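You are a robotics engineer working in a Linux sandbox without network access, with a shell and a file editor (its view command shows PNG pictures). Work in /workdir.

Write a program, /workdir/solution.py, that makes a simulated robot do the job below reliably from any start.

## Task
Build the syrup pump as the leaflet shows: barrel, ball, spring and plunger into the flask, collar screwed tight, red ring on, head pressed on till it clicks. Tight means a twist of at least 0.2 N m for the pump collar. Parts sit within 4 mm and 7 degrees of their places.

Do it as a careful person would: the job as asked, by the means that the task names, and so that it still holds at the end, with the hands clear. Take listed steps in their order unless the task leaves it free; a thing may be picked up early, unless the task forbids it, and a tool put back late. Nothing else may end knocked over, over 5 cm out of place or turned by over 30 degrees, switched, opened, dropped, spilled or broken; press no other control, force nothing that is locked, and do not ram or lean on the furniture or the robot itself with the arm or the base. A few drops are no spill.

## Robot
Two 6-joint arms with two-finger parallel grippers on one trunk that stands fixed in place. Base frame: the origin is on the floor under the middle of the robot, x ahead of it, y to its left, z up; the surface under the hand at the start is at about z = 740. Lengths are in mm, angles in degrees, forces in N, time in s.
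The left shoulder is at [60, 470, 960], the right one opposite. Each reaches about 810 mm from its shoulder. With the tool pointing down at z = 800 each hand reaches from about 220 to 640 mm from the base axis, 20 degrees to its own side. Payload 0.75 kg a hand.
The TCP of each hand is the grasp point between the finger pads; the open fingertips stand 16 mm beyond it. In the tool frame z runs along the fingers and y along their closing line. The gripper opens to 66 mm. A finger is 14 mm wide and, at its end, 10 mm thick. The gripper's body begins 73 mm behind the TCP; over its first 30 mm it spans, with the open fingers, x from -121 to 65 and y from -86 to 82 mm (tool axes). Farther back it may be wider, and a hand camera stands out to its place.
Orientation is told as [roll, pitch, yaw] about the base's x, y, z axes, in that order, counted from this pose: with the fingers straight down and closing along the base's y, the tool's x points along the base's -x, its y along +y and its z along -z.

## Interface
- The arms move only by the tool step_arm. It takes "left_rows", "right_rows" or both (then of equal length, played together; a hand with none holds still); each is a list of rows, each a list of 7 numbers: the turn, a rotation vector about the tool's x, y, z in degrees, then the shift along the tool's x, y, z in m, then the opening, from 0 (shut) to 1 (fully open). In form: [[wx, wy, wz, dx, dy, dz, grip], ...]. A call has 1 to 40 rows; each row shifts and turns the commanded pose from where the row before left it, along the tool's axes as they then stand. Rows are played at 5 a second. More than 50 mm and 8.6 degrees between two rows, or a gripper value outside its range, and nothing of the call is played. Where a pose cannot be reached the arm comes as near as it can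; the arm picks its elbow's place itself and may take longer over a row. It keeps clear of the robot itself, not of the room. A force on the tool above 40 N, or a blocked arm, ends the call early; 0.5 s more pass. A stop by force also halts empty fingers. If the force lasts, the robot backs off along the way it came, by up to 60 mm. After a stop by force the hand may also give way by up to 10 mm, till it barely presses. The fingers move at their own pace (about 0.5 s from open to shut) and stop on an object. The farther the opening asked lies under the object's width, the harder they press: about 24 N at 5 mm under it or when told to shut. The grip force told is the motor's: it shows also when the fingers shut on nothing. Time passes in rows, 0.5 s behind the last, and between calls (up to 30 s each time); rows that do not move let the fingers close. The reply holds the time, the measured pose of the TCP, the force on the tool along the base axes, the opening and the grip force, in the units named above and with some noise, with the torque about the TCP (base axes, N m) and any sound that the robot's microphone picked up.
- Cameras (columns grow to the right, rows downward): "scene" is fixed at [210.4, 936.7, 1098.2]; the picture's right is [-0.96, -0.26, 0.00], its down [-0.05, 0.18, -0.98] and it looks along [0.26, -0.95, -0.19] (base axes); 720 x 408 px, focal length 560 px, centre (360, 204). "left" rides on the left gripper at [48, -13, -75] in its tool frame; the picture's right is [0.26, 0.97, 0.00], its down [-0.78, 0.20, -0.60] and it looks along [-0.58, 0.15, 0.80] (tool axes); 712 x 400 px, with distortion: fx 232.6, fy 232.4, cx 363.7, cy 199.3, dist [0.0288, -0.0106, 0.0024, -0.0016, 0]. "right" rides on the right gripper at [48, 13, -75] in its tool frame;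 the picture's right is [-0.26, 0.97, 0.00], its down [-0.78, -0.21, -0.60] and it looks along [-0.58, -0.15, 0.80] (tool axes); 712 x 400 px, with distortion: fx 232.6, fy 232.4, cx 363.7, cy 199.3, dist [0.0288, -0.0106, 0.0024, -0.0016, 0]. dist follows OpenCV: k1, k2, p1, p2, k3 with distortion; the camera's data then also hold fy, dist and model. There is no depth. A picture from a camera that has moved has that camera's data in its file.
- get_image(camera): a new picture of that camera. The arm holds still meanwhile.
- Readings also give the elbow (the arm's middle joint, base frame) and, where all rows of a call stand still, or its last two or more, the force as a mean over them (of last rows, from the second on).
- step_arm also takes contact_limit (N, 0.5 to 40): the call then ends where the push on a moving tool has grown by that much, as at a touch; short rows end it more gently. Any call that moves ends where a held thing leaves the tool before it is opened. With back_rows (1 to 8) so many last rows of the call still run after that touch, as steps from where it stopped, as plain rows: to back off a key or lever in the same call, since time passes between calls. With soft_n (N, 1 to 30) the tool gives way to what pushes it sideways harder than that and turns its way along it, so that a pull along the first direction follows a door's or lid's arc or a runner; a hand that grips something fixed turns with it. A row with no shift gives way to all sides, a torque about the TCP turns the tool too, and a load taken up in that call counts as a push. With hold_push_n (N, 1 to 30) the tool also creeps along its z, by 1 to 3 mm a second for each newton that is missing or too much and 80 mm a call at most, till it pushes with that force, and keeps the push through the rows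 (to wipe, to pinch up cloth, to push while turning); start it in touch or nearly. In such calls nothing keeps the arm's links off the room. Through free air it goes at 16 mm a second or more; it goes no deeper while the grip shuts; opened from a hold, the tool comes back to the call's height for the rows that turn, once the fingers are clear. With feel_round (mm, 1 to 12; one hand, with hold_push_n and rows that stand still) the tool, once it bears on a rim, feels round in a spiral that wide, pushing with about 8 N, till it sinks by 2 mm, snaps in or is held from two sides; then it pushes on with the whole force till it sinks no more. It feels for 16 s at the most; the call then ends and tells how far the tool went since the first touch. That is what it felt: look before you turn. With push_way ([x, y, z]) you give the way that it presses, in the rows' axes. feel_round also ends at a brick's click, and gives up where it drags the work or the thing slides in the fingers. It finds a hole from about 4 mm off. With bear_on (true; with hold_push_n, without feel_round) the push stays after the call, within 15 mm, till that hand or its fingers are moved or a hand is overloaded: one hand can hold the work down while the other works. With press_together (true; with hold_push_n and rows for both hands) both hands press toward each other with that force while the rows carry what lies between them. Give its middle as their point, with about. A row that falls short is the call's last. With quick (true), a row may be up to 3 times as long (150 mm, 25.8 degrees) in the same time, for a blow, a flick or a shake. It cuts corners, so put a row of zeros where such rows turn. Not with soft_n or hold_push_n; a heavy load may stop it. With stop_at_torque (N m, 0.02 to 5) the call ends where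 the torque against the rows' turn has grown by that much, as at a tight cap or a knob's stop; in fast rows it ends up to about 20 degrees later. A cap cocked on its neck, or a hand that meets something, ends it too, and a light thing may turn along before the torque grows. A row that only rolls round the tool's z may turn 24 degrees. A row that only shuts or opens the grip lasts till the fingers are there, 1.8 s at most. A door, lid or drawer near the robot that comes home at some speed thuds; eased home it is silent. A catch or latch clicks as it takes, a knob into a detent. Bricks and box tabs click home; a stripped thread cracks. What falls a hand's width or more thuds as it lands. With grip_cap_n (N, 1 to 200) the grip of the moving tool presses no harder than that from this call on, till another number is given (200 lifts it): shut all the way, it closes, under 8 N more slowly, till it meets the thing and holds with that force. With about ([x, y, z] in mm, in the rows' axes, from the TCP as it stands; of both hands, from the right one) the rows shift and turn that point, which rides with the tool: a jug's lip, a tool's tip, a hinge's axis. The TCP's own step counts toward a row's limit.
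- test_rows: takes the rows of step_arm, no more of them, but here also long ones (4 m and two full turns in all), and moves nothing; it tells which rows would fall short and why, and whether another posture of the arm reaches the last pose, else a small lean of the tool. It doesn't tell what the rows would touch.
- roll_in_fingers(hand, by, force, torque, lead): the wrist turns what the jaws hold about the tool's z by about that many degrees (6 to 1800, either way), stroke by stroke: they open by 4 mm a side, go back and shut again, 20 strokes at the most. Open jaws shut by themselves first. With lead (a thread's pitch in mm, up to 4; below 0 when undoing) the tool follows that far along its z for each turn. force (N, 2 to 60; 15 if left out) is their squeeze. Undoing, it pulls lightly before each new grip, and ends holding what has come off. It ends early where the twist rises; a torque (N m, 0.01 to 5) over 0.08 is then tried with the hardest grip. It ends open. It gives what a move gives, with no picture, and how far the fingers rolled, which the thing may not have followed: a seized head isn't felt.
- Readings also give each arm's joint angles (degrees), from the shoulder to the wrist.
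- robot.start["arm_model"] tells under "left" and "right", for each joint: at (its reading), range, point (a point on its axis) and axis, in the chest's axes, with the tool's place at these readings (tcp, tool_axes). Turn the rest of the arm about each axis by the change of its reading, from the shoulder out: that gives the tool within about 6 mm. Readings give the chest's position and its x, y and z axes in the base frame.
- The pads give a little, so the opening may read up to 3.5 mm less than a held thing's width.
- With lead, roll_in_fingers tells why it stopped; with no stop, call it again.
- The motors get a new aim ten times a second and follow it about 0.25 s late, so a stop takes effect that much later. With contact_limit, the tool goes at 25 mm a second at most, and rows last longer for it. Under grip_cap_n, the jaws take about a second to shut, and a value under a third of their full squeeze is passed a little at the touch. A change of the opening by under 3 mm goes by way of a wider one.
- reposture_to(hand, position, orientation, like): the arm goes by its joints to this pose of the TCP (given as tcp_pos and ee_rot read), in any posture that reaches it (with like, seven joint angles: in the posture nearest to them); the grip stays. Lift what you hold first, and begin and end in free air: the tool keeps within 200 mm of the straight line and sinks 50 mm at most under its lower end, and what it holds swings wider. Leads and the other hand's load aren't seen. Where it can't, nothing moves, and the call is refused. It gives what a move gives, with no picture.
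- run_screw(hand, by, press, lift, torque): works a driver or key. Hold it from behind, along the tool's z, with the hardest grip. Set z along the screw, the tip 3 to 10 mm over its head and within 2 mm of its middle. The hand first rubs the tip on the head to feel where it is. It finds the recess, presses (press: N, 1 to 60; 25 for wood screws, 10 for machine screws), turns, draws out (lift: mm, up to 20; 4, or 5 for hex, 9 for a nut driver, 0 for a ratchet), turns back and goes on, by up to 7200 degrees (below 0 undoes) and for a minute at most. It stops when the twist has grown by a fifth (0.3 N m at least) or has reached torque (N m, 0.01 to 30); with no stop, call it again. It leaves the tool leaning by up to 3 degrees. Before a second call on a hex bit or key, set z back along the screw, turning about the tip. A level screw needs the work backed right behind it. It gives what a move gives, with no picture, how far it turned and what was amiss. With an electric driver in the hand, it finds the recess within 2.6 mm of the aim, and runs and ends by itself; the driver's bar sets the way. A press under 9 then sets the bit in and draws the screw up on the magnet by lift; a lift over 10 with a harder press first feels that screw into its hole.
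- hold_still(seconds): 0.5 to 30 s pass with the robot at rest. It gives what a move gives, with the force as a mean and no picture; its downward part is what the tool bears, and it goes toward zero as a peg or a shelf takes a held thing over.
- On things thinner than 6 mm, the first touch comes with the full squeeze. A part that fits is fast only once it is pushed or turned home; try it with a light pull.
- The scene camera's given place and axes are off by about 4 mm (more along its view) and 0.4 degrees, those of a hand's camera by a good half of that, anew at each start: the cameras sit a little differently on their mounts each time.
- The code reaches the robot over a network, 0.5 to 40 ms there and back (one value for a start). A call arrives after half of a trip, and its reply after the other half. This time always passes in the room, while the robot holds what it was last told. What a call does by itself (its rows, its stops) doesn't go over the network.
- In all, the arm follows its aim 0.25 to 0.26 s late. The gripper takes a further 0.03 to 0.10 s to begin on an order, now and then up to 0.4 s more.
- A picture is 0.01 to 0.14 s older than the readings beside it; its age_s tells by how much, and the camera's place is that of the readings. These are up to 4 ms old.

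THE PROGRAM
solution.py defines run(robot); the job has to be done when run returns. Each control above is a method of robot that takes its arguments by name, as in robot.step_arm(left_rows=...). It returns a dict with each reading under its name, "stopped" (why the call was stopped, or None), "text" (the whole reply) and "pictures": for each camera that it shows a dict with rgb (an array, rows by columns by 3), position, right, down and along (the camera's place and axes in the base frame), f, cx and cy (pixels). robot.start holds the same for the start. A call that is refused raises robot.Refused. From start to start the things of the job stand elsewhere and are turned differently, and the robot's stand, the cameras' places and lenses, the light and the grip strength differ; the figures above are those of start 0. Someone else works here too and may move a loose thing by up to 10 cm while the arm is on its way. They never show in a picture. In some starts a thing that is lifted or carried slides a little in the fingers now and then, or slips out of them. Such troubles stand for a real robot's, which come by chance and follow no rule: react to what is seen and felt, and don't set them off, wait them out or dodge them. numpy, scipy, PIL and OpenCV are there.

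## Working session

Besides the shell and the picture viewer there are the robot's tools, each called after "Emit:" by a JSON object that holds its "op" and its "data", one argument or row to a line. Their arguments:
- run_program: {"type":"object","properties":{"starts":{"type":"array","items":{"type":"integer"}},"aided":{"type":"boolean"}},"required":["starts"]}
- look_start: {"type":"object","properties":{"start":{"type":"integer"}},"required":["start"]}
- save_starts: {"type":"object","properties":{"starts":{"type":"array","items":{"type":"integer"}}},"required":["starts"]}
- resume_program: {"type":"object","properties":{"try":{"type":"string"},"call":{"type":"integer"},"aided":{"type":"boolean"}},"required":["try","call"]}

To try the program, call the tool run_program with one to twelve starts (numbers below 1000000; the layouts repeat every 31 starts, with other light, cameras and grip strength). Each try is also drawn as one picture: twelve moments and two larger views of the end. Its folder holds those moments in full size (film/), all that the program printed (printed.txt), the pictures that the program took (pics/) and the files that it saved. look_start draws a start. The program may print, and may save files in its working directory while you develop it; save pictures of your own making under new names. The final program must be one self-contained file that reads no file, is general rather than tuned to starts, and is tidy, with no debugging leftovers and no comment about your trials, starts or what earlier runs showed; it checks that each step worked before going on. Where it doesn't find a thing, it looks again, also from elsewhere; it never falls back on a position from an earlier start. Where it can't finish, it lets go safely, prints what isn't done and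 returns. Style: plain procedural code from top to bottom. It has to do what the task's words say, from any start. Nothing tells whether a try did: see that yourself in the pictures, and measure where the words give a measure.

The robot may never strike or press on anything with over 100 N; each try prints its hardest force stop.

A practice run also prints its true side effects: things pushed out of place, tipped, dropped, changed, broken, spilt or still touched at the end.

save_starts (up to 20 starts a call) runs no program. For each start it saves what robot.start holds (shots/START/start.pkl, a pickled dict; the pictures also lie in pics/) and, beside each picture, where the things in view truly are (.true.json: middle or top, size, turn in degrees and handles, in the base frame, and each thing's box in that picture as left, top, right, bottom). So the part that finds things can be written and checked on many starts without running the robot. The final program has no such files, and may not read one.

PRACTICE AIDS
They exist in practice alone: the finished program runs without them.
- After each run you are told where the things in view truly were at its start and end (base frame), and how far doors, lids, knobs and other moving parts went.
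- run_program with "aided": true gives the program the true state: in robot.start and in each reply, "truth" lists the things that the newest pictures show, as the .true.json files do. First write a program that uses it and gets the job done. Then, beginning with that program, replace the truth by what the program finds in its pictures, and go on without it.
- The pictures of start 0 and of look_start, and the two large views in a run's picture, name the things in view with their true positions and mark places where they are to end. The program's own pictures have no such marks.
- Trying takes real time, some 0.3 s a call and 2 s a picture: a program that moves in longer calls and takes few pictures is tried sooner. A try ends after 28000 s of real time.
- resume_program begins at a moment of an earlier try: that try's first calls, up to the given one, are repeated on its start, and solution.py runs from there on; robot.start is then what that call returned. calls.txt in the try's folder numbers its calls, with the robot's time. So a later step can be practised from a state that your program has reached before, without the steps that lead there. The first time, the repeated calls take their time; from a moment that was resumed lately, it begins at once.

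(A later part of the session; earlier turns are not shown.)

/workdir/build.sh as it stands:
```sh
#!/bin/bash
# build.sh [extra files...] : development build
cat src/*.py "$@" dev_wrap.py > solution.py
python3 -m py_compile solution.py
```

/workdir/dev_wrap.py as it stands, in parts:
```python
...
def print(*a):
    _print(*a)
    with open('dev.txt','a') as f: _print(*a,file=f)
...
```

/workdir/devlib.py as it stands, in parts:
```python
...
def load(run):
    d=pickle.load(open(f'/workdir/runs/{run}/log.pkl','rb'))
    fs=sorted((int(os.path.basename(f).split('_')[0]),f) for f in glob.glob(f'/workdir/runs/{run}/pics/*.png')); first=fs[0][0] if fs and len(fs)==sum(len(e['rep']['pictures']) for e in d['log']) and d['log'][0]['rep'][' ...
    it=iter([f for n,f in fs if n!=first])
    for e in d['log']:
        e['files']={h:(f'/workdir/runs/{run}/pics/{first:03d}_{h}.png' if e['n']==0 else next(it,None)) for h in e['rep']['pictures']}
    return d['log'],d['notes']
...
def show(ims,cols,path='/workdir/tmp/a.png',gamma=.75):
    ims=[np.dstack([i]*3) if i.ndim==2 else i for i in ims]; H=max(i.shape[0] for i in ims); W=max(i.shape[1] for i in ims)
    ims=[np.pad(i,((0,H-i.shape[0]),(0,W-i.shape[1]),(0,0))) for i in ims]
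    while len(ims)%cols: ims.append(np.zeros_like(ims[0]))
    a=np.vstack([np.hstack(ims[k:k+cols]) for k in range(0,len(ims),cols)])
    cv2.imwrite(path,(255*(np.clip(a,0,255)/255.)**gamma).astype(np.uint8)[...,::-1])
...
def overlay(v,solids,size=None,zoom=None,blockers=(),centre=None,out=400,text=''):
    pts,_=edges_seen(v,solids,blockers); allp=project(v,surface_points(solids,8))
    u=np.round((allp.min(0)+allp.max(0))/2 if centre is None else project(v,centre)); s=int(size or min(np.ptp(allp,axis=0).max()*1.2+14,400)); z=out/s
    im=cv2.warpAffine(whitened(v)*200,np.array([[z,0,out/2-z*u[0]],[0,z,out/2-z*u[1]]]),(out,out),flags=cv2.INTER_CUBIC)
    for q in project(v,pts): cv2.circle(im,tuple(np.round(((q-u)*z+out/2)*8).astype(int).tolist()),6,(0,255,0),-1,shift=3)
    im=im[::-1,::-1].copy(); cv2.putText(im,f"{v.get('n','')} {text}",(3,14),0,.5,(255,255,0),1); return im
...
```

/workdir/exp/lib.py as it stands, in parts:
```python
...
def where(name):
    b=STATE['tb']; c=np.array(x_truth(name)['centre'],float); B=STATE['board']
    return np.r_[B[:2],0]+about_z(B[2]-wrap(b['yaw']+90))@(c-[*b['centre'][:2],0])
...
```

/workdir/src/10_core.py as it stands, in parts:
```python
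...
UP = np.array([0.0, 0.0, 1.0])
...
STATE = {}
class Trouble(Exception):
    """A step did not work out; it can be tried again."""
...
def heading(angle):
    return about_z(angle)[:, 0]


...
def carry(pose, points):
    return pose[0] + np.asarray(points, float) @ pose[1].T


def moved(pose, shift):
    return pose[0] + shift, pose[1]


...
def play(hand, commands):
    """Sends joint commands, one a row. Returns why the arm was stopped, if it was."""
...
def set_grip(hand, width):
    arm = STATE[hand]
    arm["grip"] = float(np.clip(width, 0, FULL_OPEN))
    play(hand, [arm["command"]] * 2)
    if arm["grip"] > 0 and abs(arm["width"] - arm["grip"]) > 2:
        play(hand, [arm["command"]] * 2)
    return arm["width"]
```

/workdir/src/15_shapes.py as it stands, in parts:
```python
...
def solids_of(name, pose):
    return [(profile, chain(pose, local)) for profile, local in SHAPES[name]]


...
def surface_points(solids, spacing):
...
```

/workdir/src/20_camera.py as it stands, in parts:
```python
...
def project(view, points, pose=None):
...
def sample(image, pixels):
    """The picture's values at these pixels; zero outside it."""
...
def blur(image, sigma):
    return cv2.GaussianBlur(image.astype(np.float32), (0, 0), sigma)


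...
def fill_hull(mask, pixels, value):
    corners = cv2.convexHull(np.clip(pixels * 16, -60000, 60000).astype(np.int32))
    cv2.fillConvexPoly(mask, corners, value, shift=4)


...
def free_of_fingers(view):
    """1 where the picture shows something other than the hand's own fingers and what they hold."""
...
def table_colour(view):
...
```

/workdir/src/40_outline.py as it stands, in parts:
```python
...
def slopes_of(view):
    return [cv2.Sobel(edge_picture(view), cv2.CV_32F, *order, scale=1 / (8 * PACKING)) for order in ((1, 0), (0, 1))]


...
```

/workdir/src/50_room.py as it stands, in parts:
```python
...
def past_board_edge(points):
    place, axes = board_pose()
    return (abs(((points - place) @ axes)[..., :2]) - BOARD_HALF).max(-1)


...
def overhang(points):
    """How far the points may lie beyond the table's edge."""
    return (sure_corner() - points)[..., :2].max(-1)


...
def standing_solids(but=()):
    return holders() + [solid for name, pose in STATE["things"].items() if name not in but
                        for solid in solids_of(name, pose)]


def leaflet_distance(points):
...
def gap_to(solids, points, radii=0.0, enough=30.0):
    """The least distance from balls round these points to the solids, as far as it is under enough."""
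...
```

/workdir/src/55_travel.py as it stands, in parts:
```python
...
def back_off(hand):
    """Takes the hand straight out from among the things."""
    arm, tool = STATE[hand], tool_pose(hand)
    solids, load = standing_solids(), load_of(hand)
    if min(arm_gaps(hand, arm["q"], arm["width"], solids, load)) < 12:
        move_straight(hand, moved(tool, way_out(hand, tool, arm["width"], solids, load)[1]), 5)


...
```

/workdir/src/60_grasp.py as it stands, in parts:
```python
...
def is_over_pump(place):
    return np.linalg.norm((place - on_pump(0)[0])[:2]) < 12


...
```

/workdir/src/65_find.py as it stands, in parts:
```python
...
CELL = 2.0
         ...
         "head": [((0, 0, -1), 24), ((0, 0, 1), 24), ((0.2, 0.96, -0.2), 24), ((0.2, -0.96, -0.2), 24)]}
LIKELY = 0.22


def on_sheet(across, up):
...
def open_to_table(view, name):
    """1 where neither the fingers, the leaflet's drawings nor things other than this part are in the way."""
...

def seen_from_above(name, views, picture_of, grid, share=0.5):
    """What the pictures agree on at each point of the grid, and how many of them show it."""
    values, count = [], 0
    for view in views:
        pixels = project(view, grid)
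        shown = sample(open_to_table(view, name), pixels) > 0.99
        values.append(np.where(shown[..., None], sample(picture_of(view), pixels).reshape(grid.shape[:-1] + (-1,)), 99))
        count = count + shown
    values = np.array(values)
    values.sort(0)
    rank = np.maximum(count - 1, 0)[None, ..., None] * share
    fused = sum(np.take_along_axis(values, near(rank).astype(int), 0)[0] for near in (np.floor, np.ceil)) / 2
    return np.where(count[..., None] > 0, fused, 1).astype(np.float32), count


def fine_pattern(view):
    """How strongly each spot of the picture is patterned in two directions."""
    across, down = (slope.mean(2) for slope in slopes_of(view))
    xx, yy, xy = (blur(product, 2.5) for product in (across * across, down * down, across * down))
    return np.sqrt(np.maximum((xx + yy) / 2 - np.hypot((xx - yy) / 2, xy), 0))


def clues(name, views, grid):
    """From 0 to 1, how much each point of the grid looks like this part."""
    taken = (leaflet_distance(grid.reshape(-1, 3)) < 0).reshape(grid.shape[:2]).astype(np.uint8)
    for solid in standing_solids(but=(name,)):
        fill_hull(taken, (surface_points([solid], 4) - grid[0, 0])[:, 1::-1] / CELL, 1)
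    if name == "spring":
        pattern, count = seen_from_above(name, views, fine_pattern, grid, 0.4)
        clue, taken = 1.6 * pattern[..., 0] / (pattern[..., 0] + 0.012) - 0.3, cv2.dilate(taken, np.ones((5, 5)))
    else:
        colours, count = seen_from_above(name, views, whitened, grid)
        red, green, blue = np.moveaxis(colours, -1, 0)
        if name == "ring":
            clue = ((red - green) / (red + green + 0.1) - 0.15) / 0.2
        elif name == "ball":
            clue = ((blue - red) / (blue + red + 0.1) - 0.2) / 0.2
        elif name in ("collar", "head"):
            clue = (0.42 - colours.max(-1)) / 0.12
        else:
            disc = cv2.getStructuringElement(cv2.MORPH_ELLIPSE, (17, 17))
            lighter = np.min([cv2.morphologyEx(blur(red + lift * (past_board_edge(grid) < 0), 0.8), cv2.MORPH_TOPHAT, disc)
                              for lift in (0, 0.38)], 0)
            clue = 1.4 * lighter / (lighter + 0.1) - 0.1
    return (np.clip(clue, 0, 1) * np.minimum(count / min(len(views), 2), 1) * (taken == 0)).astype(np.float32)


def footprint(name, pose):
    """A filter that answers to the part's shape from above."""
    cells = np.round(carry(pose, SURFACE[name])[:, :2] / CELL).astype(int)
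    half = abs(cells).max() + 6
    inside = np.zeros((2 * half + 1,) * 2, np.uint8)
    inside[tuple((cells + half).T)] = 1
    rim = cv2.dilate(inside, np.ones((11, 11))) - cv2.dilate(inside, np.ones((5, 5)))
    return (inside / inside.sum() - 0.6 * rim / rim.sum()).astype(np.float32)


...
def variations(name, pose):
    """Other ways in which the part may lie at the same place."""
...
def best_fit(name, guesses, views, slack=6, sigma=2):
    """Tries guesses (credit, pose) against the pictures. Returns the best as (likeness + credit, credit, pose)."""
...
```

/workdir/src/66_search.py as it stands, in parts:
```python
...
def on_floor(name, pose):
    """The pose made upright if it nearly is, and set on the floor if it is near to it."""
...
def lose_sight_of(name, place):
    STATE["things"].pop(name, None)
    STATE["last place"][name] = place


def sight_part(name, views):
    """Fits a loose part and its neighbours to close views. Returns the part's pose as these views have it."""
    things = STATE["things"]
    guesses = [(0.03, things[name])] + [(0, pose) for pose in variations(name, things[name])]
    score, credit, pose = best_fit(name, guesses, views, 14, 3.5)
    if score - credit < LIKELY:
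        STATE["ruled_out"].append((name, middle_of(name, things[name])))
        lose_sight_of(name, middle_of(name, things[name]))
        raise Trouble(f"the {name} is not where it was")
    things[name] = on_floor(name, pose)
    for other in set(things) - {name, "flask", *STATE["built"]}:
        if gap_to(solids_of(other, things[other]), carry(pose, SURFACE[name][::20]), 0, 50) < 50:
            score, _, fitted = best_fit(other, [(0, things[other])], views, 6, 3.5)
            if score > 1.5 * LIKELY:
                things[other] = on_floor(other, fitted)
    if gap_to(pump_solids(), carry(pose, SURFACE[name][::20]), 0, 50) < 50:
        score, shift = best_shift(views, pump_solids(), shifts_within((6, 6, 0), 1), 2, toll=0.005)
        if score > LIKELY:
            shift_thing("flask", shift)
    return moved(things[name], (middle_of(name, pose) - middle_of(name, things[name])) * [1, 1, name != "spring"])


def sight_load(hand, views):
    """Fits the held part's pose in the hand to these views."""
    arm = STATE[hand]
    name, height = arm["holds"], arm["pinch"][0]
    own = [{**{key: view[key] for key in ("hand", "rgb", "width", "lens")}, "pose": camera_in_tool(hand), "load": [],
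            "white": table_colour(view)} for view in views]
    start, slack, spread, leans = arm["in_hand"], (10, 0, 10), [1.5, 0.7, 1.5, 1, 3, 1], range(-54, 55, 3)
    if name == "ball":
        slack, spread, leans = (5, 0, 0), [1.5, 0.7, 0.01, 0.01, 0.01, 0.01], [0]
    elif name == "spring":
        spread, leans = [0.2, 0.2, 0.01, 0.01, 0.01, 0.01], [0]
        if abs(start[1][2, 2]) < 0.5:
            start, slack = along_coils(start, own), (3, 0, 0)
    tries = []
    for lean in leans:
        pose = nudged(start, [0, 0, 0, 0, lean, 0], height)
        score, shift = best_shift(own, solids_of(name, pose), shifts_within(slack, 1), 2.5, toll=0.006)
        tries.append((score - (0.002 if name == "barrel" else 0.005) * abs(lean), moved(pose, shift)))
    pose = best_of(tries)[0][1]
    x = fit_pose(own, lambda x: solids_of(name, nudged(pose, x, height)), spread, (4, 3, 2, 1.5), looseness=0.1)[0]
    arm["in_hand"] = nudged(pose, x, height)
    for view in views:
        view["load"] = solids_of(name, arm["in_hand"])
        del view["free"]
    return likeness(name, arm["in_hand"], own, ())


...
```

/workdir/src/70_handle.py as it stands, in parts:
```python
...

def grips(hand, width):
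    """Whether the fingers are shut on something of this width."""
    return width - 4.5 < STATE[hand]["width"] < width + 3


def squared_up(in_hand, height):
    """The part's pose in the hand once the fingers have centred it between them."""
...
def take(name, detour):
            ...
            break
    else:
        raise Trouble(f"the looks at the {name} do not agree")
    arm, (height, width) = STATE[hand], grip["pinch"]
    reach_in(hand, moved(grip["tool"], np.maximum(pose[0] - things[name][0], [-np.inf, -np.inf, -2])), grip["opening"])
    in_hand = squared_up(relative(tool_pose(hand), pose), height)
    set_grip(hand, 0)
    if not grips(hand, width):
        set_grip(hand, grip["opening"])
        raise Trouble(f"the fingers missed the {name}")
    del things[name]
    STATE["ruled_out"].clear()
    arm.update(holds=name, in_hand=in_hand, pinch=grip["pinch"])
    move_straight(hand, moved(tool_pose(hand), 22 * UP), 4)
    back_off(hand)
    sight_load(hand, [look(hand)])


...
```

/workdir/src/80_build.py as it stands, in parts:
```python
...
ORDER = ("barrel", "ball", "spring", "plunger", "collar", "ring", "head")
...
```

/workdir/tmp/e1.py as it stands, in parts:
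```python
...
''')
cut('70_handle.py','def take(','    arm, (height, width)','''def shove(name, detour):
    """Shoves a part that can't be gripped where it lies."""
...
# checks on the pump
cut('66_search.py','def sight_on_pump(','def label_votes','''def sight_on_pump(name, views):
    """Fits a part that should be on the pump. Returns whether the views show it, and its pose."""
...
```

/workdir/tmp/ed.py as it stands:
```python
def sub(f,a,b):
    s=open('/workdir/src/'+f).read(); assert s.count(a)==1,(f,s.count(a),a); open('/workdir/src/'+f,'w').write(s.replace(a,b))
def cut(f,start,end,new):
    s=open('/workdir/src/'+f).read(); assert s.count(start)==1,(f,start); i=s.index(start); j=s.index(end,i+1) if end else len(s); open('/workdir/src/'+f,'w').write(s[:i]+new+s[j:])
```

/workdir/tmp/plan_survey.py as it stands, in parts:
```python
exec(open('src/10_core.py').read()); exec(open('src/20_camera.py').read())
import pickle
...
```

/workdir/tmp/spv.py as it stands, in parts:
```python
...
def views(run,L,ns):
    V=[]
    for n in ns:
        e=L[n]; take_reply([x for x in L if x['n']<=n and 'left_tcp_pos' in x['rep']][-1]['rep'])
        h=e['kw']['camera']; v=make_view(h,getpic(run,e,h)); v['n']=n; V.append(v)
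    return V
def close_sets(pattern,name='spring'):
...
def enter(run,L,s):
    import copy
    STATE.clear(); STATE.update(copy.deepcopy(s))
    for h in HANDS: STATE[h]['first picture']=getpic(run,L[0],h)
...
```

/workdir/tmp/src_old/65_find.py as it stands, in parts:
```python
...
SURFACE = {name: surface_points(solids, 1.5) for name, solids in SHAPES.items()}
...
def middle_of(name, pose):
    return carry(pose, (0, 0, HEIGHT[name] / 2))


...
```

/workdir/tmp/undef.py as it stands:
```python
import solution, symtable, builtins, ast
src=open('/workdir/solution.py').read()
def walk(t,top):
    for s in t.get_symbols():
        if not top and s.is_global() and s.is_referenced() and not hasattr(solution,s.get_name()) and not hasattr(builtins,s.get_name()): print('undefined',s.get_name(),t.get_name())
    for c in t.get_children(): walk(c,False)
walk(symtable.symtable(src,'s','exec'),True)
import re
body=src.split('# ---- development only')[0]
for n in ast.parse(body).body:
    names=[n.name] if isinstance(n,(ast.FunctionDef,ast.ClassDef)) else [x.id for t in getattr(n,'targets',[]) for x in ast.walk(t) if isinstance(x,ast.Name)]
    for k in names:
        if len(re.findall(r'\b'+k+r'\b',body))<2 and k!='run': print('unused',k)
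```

View /workdir/tmp/a.png

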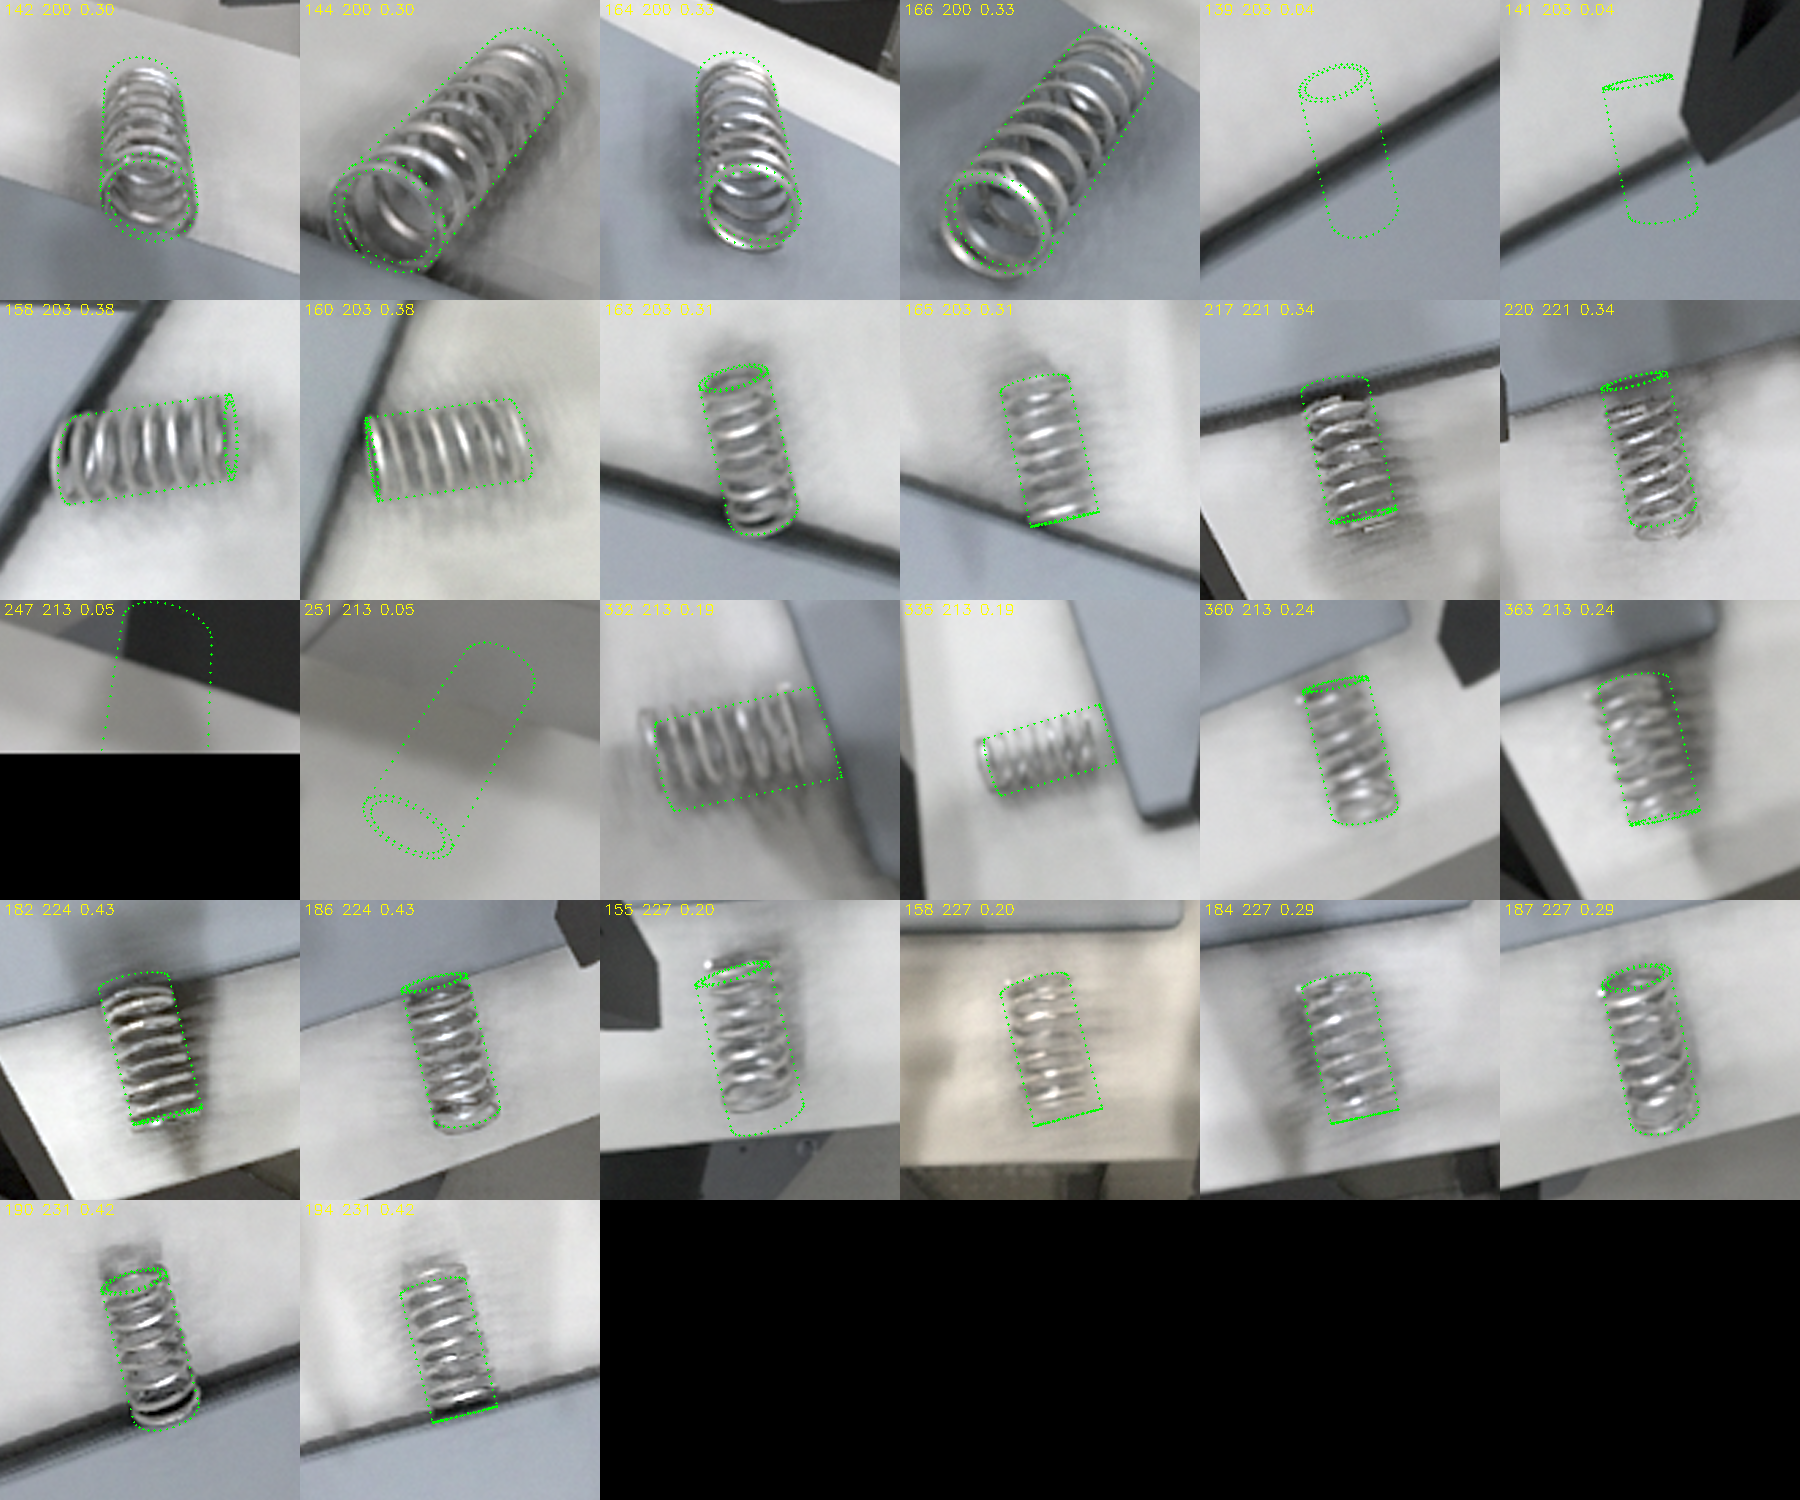

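```bash
cd /workdir/tmp; cp -r ../src src_047; cat > e.py <<'EOF'
from ed import *
cut('65_find.py','def seen_from_above(','def footprint(','''def fine_pattern(view):
    """How strongly each spot of the picture is patterned in two directions."""
    across, down = (slope.mean(2) for slope in slopes_of(view))
    xx, yy, xy = (blur(product, 2.5) for product in (across * across, down * down, across * down))
    return np.sqrt(np.maximum((xx + yy) / 2 - np.hypot((xx - yy) / 2, xy), 0))


def marks_at(name, views, points):
    """The colours, or for the spring the pattern, that the pictures agree on at each point, and how many show it."""
    picture_of, share = (fine_pattern, 0.4) if name == "spring" else (whitened, 0.5)
    values, count = [], 0
    for view in views:
        pixels = project(view, points)
        shown = sample(open_to_table(view, name), pixels) > 0.99
        values.append(np.where(shown[..., None], sample(picture_of(view), pixels).reshape(points.shape[:-1] + (-1,)), 99))
        count = count + shown
    values = np.array(values)
    values.sort(0)
    rank = np.maximum(count - 1, 0)[None, ..., None] * share
    fused = sum(np.take_along_axis(values, near(rank).astype(int), 0)[0] for near in (np.floor, np.ceil)) / 2
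    return np.where(count[..., None] > 0, fused, 1).astype(np.float32), count


def clue_from(name, marks):
    """From 0 to 1, how much the marks speak for a patterned, red, blue or black part."""
    if name == "spring":
        return np.clip(1.6 * marks[..., 0] / (marks[..., 0] + 0.012) - 0.3, 0, 1)
    red, green, blue = np.moveaxis(marks, -1, 0)
    if name == "ring":
        return np.clip(((red - green) / (red + green + 0.1) - 0.15) / 0.2, 0, 1)
    if name == "ball":
        return np.clip(((blue - red) / (blue + red + 0.1) - 0.2) / 0.2, 0, 1)
    return np.clip((0.42 - marks.max(-1)) / 0.12, 0, 1)


def clues(name, views, grid):
    """From 0 to 1, how much each point of the grid looks like this part."""
    taken = (leaflet_distance(grid.reshape(-1, 3)) < 0).reshape(grid.shape[:2]).astype(np.uint8)
    for solid in standing_solids(but=(name,)):
        fill_hull(taken, (surface_points([solid], 4) - grid[0, 0])[:, 1::-1] / CELL, 1)
    if name == "spring":
        taken = cv2.dilate(taken, np.ones((5, 5)))
    marks, count = marks_at(name, views, grid)
    if name in WHITE:
        disc = cv2.getStructuringElement(cv2.MORPH_ELLIPSE, (17, 17))
        lighter = np.min([cv2.morphologyEx(blur(marks[..., 0] + lift * (past_board_edge(grid) < 0), 0.8), cv2.MORPH_TOPHAT, disc)
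                          for lift in (0, 0.38)], 0)
        clue = np.clip(1.4 * lighter / (lighter + 0.1) - 0.1, 0, 1)
    else:
        clue = clue_from(name, marks)
    return (clue * np.minimum(count / min(len(views), 2), 1) * (taken == 0)).astype(np.float32)


def appearance(name, pose, views):
    """From 0 to 1, how much the pictures show the part's colour or pattern within its outline."""
    marks, count = marks_at(name, views, carry(pose, SURFACE[name][::7]))
    return np.average(np.r_[clue_from(name, marks), 1], weights=np.r_[count, 1])


''')
sub('65_find.py','LIKELY = 0.22\n','LIKELY = 0.22\nWHITE = ("barrel", "plunger")\n')
EOF
python3 e.py; cd ..; cat > tmp/phantom.py <<'EOF'
import sys; sys.path.insert(0,'/workdir/tmp')
from spv import *
rng=np.random.default_rng(1); rows=[]
names=sys.argv[2].split(',')
for name in names:
    for run,L,n,ns,s,tr in close_sets(sys.argv[1],name):
        enter(run,L,s); V=views(run,L,ns); p=STATE['things'][name]
        def go(p):
            score,credit,pose=best_fit(name,[(0.03,p)]+[(0,q) for q in variations(name,p)],V,14,3.5)
            if pose is None: return -1,0,0,None
            return score-credit,(appearance(name,pose,V) if name not in WHITE else 1),np.linalg.norm(middle_of(name,pose)-middle_of(name,p)),pose
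        l,a,m,pose=go(p); ok=tr is not None and pose is not None and np.linalg.norm(middle_of(name,pose)-tr['centre'])<(40 if name=='head' else 22)
        rows.append((name,'true' if ok else 'gone',l,a,m,run,n))
        got=0
        for k in range(60):
            q=moved(p,rng.uniform(45,110)*heading(rng.uniform(0,360))); q=on_floor(name,moved(q,4*UP)); c=middle_of(name,q)
            if gap_to(standing_solids()[5:],carry(q,SURFACE[name][::20]))<14 or leaflet_distance(c[None])[0]<20 or overhang(c)>10: continue
            if abs(past_board_edge(c))>30 and k<40: continue
            if min(sample(free_of_fingers(v),project(v,carry(q,SURFACE[name][::20]))).mean() for v in V)<0.6: continue
            l,a,m,pose=go(q); rows.append((name,'phantom',l,a,m,run,n)); got+=1
            if got==2: break
pickle.dump(rows,open(f'/workdir/tmp/ph_{names[0]}.pkl','wb'))
for name in names:
    T=[r for r in rows if r[0]==name and r[1]=='true']; P=[r for r in rows if r[0]==name and r[1]!='true']
    print(name,len(T),'true like',np.sort([r[2] for r in T])[:5],'app',np.sort([r[3] for r in T])[:5],np.median([r[3] for r in T]).round(2))
    print('   phantoms',len(P),[(round(r[2],2),round(r[3],2),round(r[4])) for r in sorted(P,key=lambda r:-r[2])[:10]])
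    print('   by app',[(round(r[2],2),round(r[3],2),round(r[4])) for r in sorted(P,key=lambda r:-r[3])[:6]])
EOF
sed -i 's/round(r\[2\],2),round(r\[3\],2)/round(float(r[2]),2),round(float(r[3]),2)/g' tmp/phantom.py
(./py tmp/phantom.py '04[367]*' spring,ring,ball,collar > tmp/o1.txt 2>&1 &  ./py tmp/phantom.py '04[367]*' head,barrel,plunger > tmp/o2.txt 2>&1; wait); cat tmp/o1.txt tmp/o2.txt
```

```text
spring 61 true like [0.19 0.2  0.24 0.29 0.3 ] app [0.55 0.55 0.57 0.6  0.62] 0.71
   phantoms 126 [(0.29, 0.0, 17), (0.28, 0.14, 24), (0.26, 0.05, 12), (0.25, 0.02, 23), (0.24, 0.01, 12), (0.24, 0.03, 34), (0.24, 0.02, 23), (0.24, 0.07, 17), (0.23, 0.0, 14), (0.23, 0.04, 33)]
   by app [(0.18, 0.42, 34), (0.16, 0.19, 21), (0.11, 0.17, 28), (0.16, 0.17, 32), (0.28, 0.14, 24), (0.08, 0.13, 30)]
ring 34 true like [0.54 0.55 0.55 0.56 0.56] app [0.63 0.69 0.7  0.74 0.74] 0.84
   phantoms 71 [(0.37, 0.0, 21), (0.33, 0.0, 8), (0.3, 0.01, 22), (0.29, 0.0, 16), (0.28, 0.0, 10), (0.27, 0.0, 20), (0.27, 0.0, 16), (0.27, 0.0, 11), (0.26, 0.0, 16), (0.26, 0.0, 18)]
   by app [(0.1, 0.01, 21), (0.03, 0.01, 15), (0.3, 0.01, 22), (0.14, 0.01, 18), (0.02, 0.01, 20), (0.22, 0.01, 22)]
ball 50 true like [0.43 0.43 0.43 0.44 0.44] app [0.61 0.61 0.62 0.64 0.65] 0.83
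   phantoms 100 [(0.26, 0.02, 16), (0.14, 0.01, 8), (0.14, 0.01, 7), (0.13, 0.01, 11), (0.12, 0.01, 15), (0.12, 0.01, 14), (0.12, 0.01, 11), (0.12, 0.01, 14), (0.12, 0.01, 21), (0.12, 0.01, 15)]
   by app [(0.04, 0.02, 20), (0.07, 0.02, 9), (0.26, 0.02, 16), (0.07, 0.01, 18), (0.12, 0.01, 15), (0.05, 0.01, 17)]
collar 56 true like [0.45 0.45 0.45 0.46 0.46] app [0.27 0.63 0.7  0.71 0.71] 0.9
   phantoms 139 [(0.46, 0.0, 17), (0.37, 0.02, 15), (0.36, 0.01, 20), (0.34, 0.14, 10), (0.33, 0.33, 13), (0.32, 0.0, 7), (0.32, 0.0, 7), (0.32, 0.03, 20), (0.31, 0.01, 22), (0.31, 0.14, 15)]
   by app [(0.26, 0.95, 17), (0.11, 0.74, 24), (0.33, 0.33, 13), (0.19, 0.16, 12), (0.31, 0.14, 15), (0.34, 0.14, 10)]
head 53 true like [0.41 0.42 0.44 0.44 0.44] app [0.64 0.73 0.82 0.83 0.84] 0.94
   phantoms 112 [(0.25, 0.01, 17), (0.24, 0.03, 20), (0.23, 0.01, 17), (0.23, 0.01, 12), (0.22, 0.02, 18), (0.21, 0.01, 21), (0.21, 0.01, 24), (0.21, 0.04, 20), (0.21, 0.0, 6), (0.21, 0.0, 20)]
   by app [(0.18, 0.33, 20), (0.09, 0.17, 17), (0.15, 0.12, 7), (0.15, 0.11, 12), (0.12, 0.09, 15), (0.1, 0.09, 17)]
barrel 60 true like [0.37 0.41 0.42 0.42 0.43] app [1 1 1 1 1] 1.0
   phantoms 93 [(0.3, 1.0, 15), (0.24, 1.0, 15), (0.23, 1.0, 16), (0.23, 1.0, 20), (0.21, 1.0, 17), (0.21, 1.0, 19), (0.21, 1.0, 11), (0.2, 1.0, 7), (0.19, 1.0, 8), (0.19, 1.0, 19)]
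   by app [(0.14, 1.0, 14), (0.14, 1.0, 3), (0.08, 1.0, 16), (0.1, 1.0, 21), (0.15, 1.0, 16), (0.14, 1.0, 15)]
plunger 53 true like [0.38 0.39 0.39 0.39 0.39] app [1 1 1 1 1] 1.0
   phantoms 106 [(0.27, 1.0, 30), (0.25, 1.0, 40), (0.24, 1.0, 44), (0.23, 1.0, 13), (0.22, 1.0, 42), (0.22, 1.0, 21), (0.22, 1.0, 40), (0.21, 1.0, 11), (0.21, 1.0, 17), (0.21, 1.0, 36)]
   by app [(0.11, 1.0, 33), (0.1, 1.0, 32), (0.2, 1.0, 34), (0.1, 1.0, 36), (0.24, 1.0, 44), (0.14, 1.0, 33)]
```

```bash
cd /workdir; cat > tmp/t.py <<'EOF'
import sys; sys.path.insert(0,'/workdir/tmp')
from spv import *
rows=pickle.load(open('/workdir/tmp/ph_spring.pkl','rb'))+pickle.load(open('/workdir/tmp/ph_head.pkl','rb'))
ims=[]
for name in ('collar','head'):
  for r in sorted([r for r in rows if r[0]==name and r[1]=='true'],key=lambda r:r[3])[:2]:
    print(r)
    for run,L,n,ns,s,tr in close_sets(r[5],name):
        if n==r[6]:
            enter(run,L,s); V=views(run,L,ns); p=STATE['things'][name]
            p=best_fit(name,[(0.03,p)],V,14,3.5)[2]
            ims+=[overlay(v,solids_of(name,p),size=200,out=300) for v in V]; print([table_colour(v) for v in V],np.percentile(marks_at(name,V,carry(p,SURFACE[name][::7]))[0].max(-1),[10,50,90]))
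show(ims,4)
EOF
./py tmp/t.py
```

```text
('collar', 'true', np.float64(0.46644439486936196), np.float64(0.2664501311930832), np.float64(0.8890023770930985), '047_start229', 439)
[array([97.1, 97.1, 97.1], dtype=float32), array([106.1, 107.1, 106.1], dtype=float32)] [0.33 0.4  0.46]
('collar', 'true', np.float64(0.5554012665535042), np.float64(0.6262450849414164), np.float64(1.2441817375254876), '046_start221', 379)
[array([180.1, 180.1, 173.1], dtype=float32), array([174.1, 173.1, 165.1], dtype=float32)] [0.25 0.32 0.45]
('head', 'true', np.float64(0.46074130118293055), np.float64(0.6415308875600206), np.float64(2.96715650783858), '046_start217', 518)
[array([141.1, 135.1, 121.1], dtype=float32), array([128.1, 123.1, 110.1], dtype=float32)] [0.15 0.31 0.43]
('head', 'true', np.float64(0.4155890211686061), np.float64(0.7279894122553744), np.float64(1.7803459103601342), '046_start222', 555)
[array([150.1, 142.1, 128.1], dtype=float32), array([153.1, 146.1, 133.1], dtype=float32)] [0.2  0.3  0.57]
```

View /workdir/tmp/a.png

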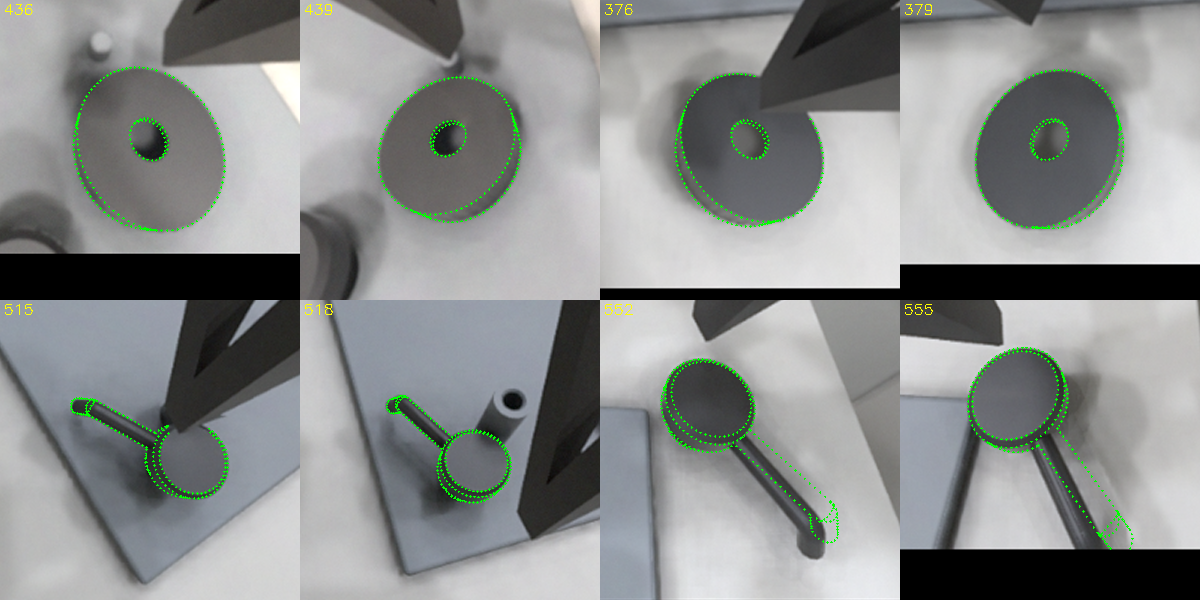

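```bash
cd /workdir/tmp; cat > e.py <<'EOF'
from ed import *
cut('65_find.py','def appearance(','def footprint(','''def appearance(name, pose, views):
    """From 0 to 1, how much the pictures show the part's colour or pattern within its outline; 0.4 if they can't tell."""
    marks, count = marks_at(name, views, carry(pose, SURFACE[name][::7]))
    count = count * (name not in WHITE)
    return (clue_from(name, marks) @ count + 8) / (count.sum() + 20)


''')
sub('66_search.py','    if score - credit < LIKELY:\n','    if pose is None or score - credit + 0.4 * (appearance(name, pose, views) - 0.4) < LIKELY:\n')
sub('70_handle.py','''        set_grip(hand, grip["opening"])
        raise Trouble(f"the fingers missed the {name}")''','''        set_grip(hand, grip["opening"])
        back_off(hand)
        if not is_over_pump(middle_of(name, pose)):
            lose_sight_of(name, middle_of(name, pose))
        raise Trouble(f"the fingers missed the {name}")''')
EOF
python3 e.py; cd ..; python3 tmp/undef.py; cat > tmp/t.py <<'EOF'
import sys; sys.path.insert(0,'/workdir/tmp')
from spv import *
for name in ORDER:
    out=[]
    for run,L,n,ns,s,tr in close_sets('04[7]*',name):
        enter(run,L,s); V=views(run,L,ns); p=STATE['things'][name]
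        score,credit,pose=best_fit(name,[(0.03,p)]+[(0,q) for q in variations(name,p)],V,14,3.5)
        ok=np.linalg.norm(middle_of(name,pose)-tr['centre'])<(40 if name=='head' else 22)
        out.append((round(float(score-credit+.4*(appearance(name,pose,V)-.4)),2),bool(ok)))
    print(name,sorted(out)[:14])
EOF
./py tmp/t.py
```

```text
barrel [(0.41, True), (0.43, True), (0.43, True), (0.44, True), (0.45, True), (0.49, True), (0.52, True), (0.52, True), (0.52, True), (0.53, True), (0.53, True), (0.53, True), (0.54, True), (0.55, True)]
ball [(0.56, True), (0.56, True), (0.57, True), (0.6, True), (0.6, True), (0.6, True), (0.6, True), (0.62, True), (0.62, True), (0.63, True), (0.64, True), (0.65, True), (0.65, True), (0.65, True)]
spring [(-0.09, False), (0.25, True), (0.28, True), (0.33, True), (0.37, True), (0.4, True), (0.44, True), (0.45, True), (0.5, True), (0.56, True), (0.57, True), (0.58, True), (0.58, True), (0.59, True)]
plunger [(0.39, True), (0.42, True), (0.42, True), (0.43, True), (0.43, True), (0.43, True), (0.44, True), (0.44, True), (0.44, True), (0.48, True), (0.48, True), (0.48, True), (0.48, True), (0.49, True)]
collar [(0.09, False), (0.1, False), (0.1, False), (0.11, False), (0.18, False), (0.21, False), (0.22, False), (0.3, False), (0.41, True), (0.48, False), (0.62, True), (0.63, True), (0.65, True), (0.66, True)]
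ring [(0.63, True), (0.67, True), (0.69, True), (0.71, True), (0.72, True), (0.73, True), (0.74, True), (0.75, True), (0.75, True), (0.75, True), (0.81, True), (0.81, True)]
head [(0.05, False), (0.69, True), (0.69, True), (0.69, True), (0.7, True), (0.7, True), (0.7, True), (0.71, True), (0.72, True), (0.73, True), (0.73, True), (0.73, True), (0.73, True), (0.73, True)]
```

```bash
cd /workdir; diff -r tmp/src_047 src | head -150; python3 tmp/undef.py; ls runs | tail -3
```

```text
diff -r tmp/src_047/65_find.py src/65_find.py
13a14
> WHITE = ("barrel", "plunger")
70,71c71,80
< def seen_from_above(name, views, picture_of, grid, share=0.5):
<     """What the pictures agree on at each point of the grid, and how many of them show it."""
---
> def fine_pattern(view):
>     """How strongly each spot of the picture is patterned in two directions."""
>     across, down = (slope.mean(2) for slope in slopes_of(view))
>     xx, yy, xy = (blur(product, 2.5) for product in (across * across, down * down, across * down))
>     return np.sqrt(np.maximum((xx + yy) / 2 - np.hypot((xx - yy) / 2, xy), 0))
> 
> 
> def marks_at(name, views, points):
>     """The colours, or for the spring the pattern, that the pictures agree on at each point, and how many show it."""
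>     picture_of, share = (fine_pattern, 0.4) if name == "spring" else (whitened, 0.5)
74c83
<         pixels = project(view, grid)
---
>         pixels = project(view, points)
76c85
<         values.append(np.where(shown[..., None], sample(picture_of(view), pixels).reshape(grid.shape[:-1] + (-1,)), 99))
---
>         values.append(np.where(shown[..., None], sample(picture_of(view), pixels).reshape(points.shape[:-1] + (-1,)), 99))
85,89c94,103
< def fine_pattern(view):
<     """How strongly each spot of the picture is patterned in two directions."""
<     across, down = (slope.mean(2) for slope in slopes_of(view))
<     xx, yy, xy = (blur(product, 2.5) for product in (across * across, down * down, across * down))
<     return np.sqrt(np.maximum((xx + yy) / 2 - np.hypot((xx - yy) / 2, xy), 0))
---
> def clue_from(name, marks):
>     """From 0 to 1, how much the marks speak for a patterned, red, blue or black part."""
>     if name == "spring":
>         return np.clip(1.6 * marks[..., 0] / (marks[..., 0] + 0.012) - 0.3, 0, 1)
>     red, green, blue = np.moveaxis(marks, -1, 0)
>     if name == "ring":
>         return np.clip(((red - green) / (red + green + 0.1) - 0.15) / 0.2, 0, 1)
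>     if name == "ball":
>         return np.clip(((blue - red) / (blue + red + 0.1) - 0.2) / 0.2, 0, 1)
>     return np.clip((0.42 - marks.max(-1)) / 0.12, 0, 1)
98,99c112,118
<         pattern, count = seen_from_above(name, views, fine_pattern, grid, 0.4)
<         clue, taken = 1.6 * pattern[..., 0] / (pattern[..., 0] + 0.012) - 0.3, cv2.dilate(taken, np.ones((5, 5)))
---
>         taken = cv2.dilate(taken, np.ones((5, 5)))
>     marks, count = marks_at(name, views, grid)
>     if name in WHITE:
>         disc = cv2.getStructuringElement(cv2.MORPH_ELLIPSE, (17, 17))
>         lighter = np.min([cv2.morphologyEx(blur(marks[..., 0] + lift * (past_board_edge(grid) < 0), 0.8), cv2.MORPH_TOPHAT, disc)
>                           for lift in (0, 0.38)], 0)
>         clue = np.clip(1.4 * lighter / (lighter + 0.1) - 0.1, 0, 1)
101,114c120,128
<         colours, count = seen_from_above(name, views, whitened, grid)
<         red, green, blue = np.moveaxis(colours, -1, 0)
<         if name == "ring":
<             clue = ((red - green) / (red + green + 0.1) - 0.15) / 0.2
<         elif name == "ball":
<             clue = ((blue - red) / (blue + red + 0.1) - 0.2) / 0.2
<         elif name in ("collar", "head"):
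<             clue = (0.42 - colours.max(-1)) / 0.12
<         else:
<             disc = cv2.getStructuringElement(cv2.MORPH_ELLIPSE, (17, 17))
<             lighter = np.min([cv2.morphologyEx(blur(red + lift * (past_board_edge(grid) < 0), 0.8), cv2.MORPH_TOPHAT, disc)
<                               for lift in (0, 0.38)], 0)
<             clue = 1.4 * lighter / (lighter + 0.1) - 0.1
<     return (np.clip(clue, 0, 1) * np.minimum(count / min(len(views), 2), 1) * (taken == 0)).astype(np.float32)
---
>         clue = clue_from(name, marks)
>     return (clue * np.minimum(count / min(len(views), 2), 1) * (taken == 0)).astype(np.float32)
> 
> 
> def appearance(name, pose, views):
>     """From 0 to 1, how much the pictures show the part's colour or pattern within its outline; 0.4 if they can't tell."""
>     marks, count = marks_at(name, views, carry(pose, SURFACE[name][::7]))
>     count = count * (name not in WHITE)
>     return (clue_from(name, marks) @ count + 8) / (count.sum() + 20)
diff -r tmp/src_047/66_search.py src/66_search.py
114c114
<     if score - credit < LIKELY:
---
>     if pose is None or score - credit + 0.4 * (appearance(name, pose, views) - 0.4) < LIKELY:
diff -r tmp/src_047/70_handle.py src/70_handle.py
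59a60,62
>         back_off(hand)
>         if not is_over_pump(middle_of(name, pose)):
>             lose_sight_of(name, middle_of(name, pose))
047_start231
047_start232
047_start233
```

```bash
cd /workdir/tmp; cat > e.py <<'EOF'
from ed import *
sub('66_search.py','''    name, height = arm["holds"], arm["pinch"][0]
    own =''','''    name, (height, width) = arm["holds"], arm["pinch"]
    if not grips(hand, width):
        raise Trouble(f"the {hand} hand is empty")
    own =''')
sub('70_handle.py','''def grips(hand, width):
    """Whether the fingers are shut on something of this width."""
    return width - 4.5 < STATE[hand]["width"] < width + 3


''','')
sub('10_core.py','''        play(hand, [arm["command"]] * 2)
    return arm["width"]
''','''        play(hand, [arm["command"]] * 2)


def grips(hand, width):
    """Whether the fingers are shut on something of this width."""
    return width - 4.5 < STATE[hand]["width"] < width + 3
''')
EOF
python3 e.py; cd ..; grep -n "set_grip(" src/*.py | grep -v "^\S*\s*set_grip\|def set_grip"; python3 tmp/undef.py; ./build.sh
```

```text
(no output)
```

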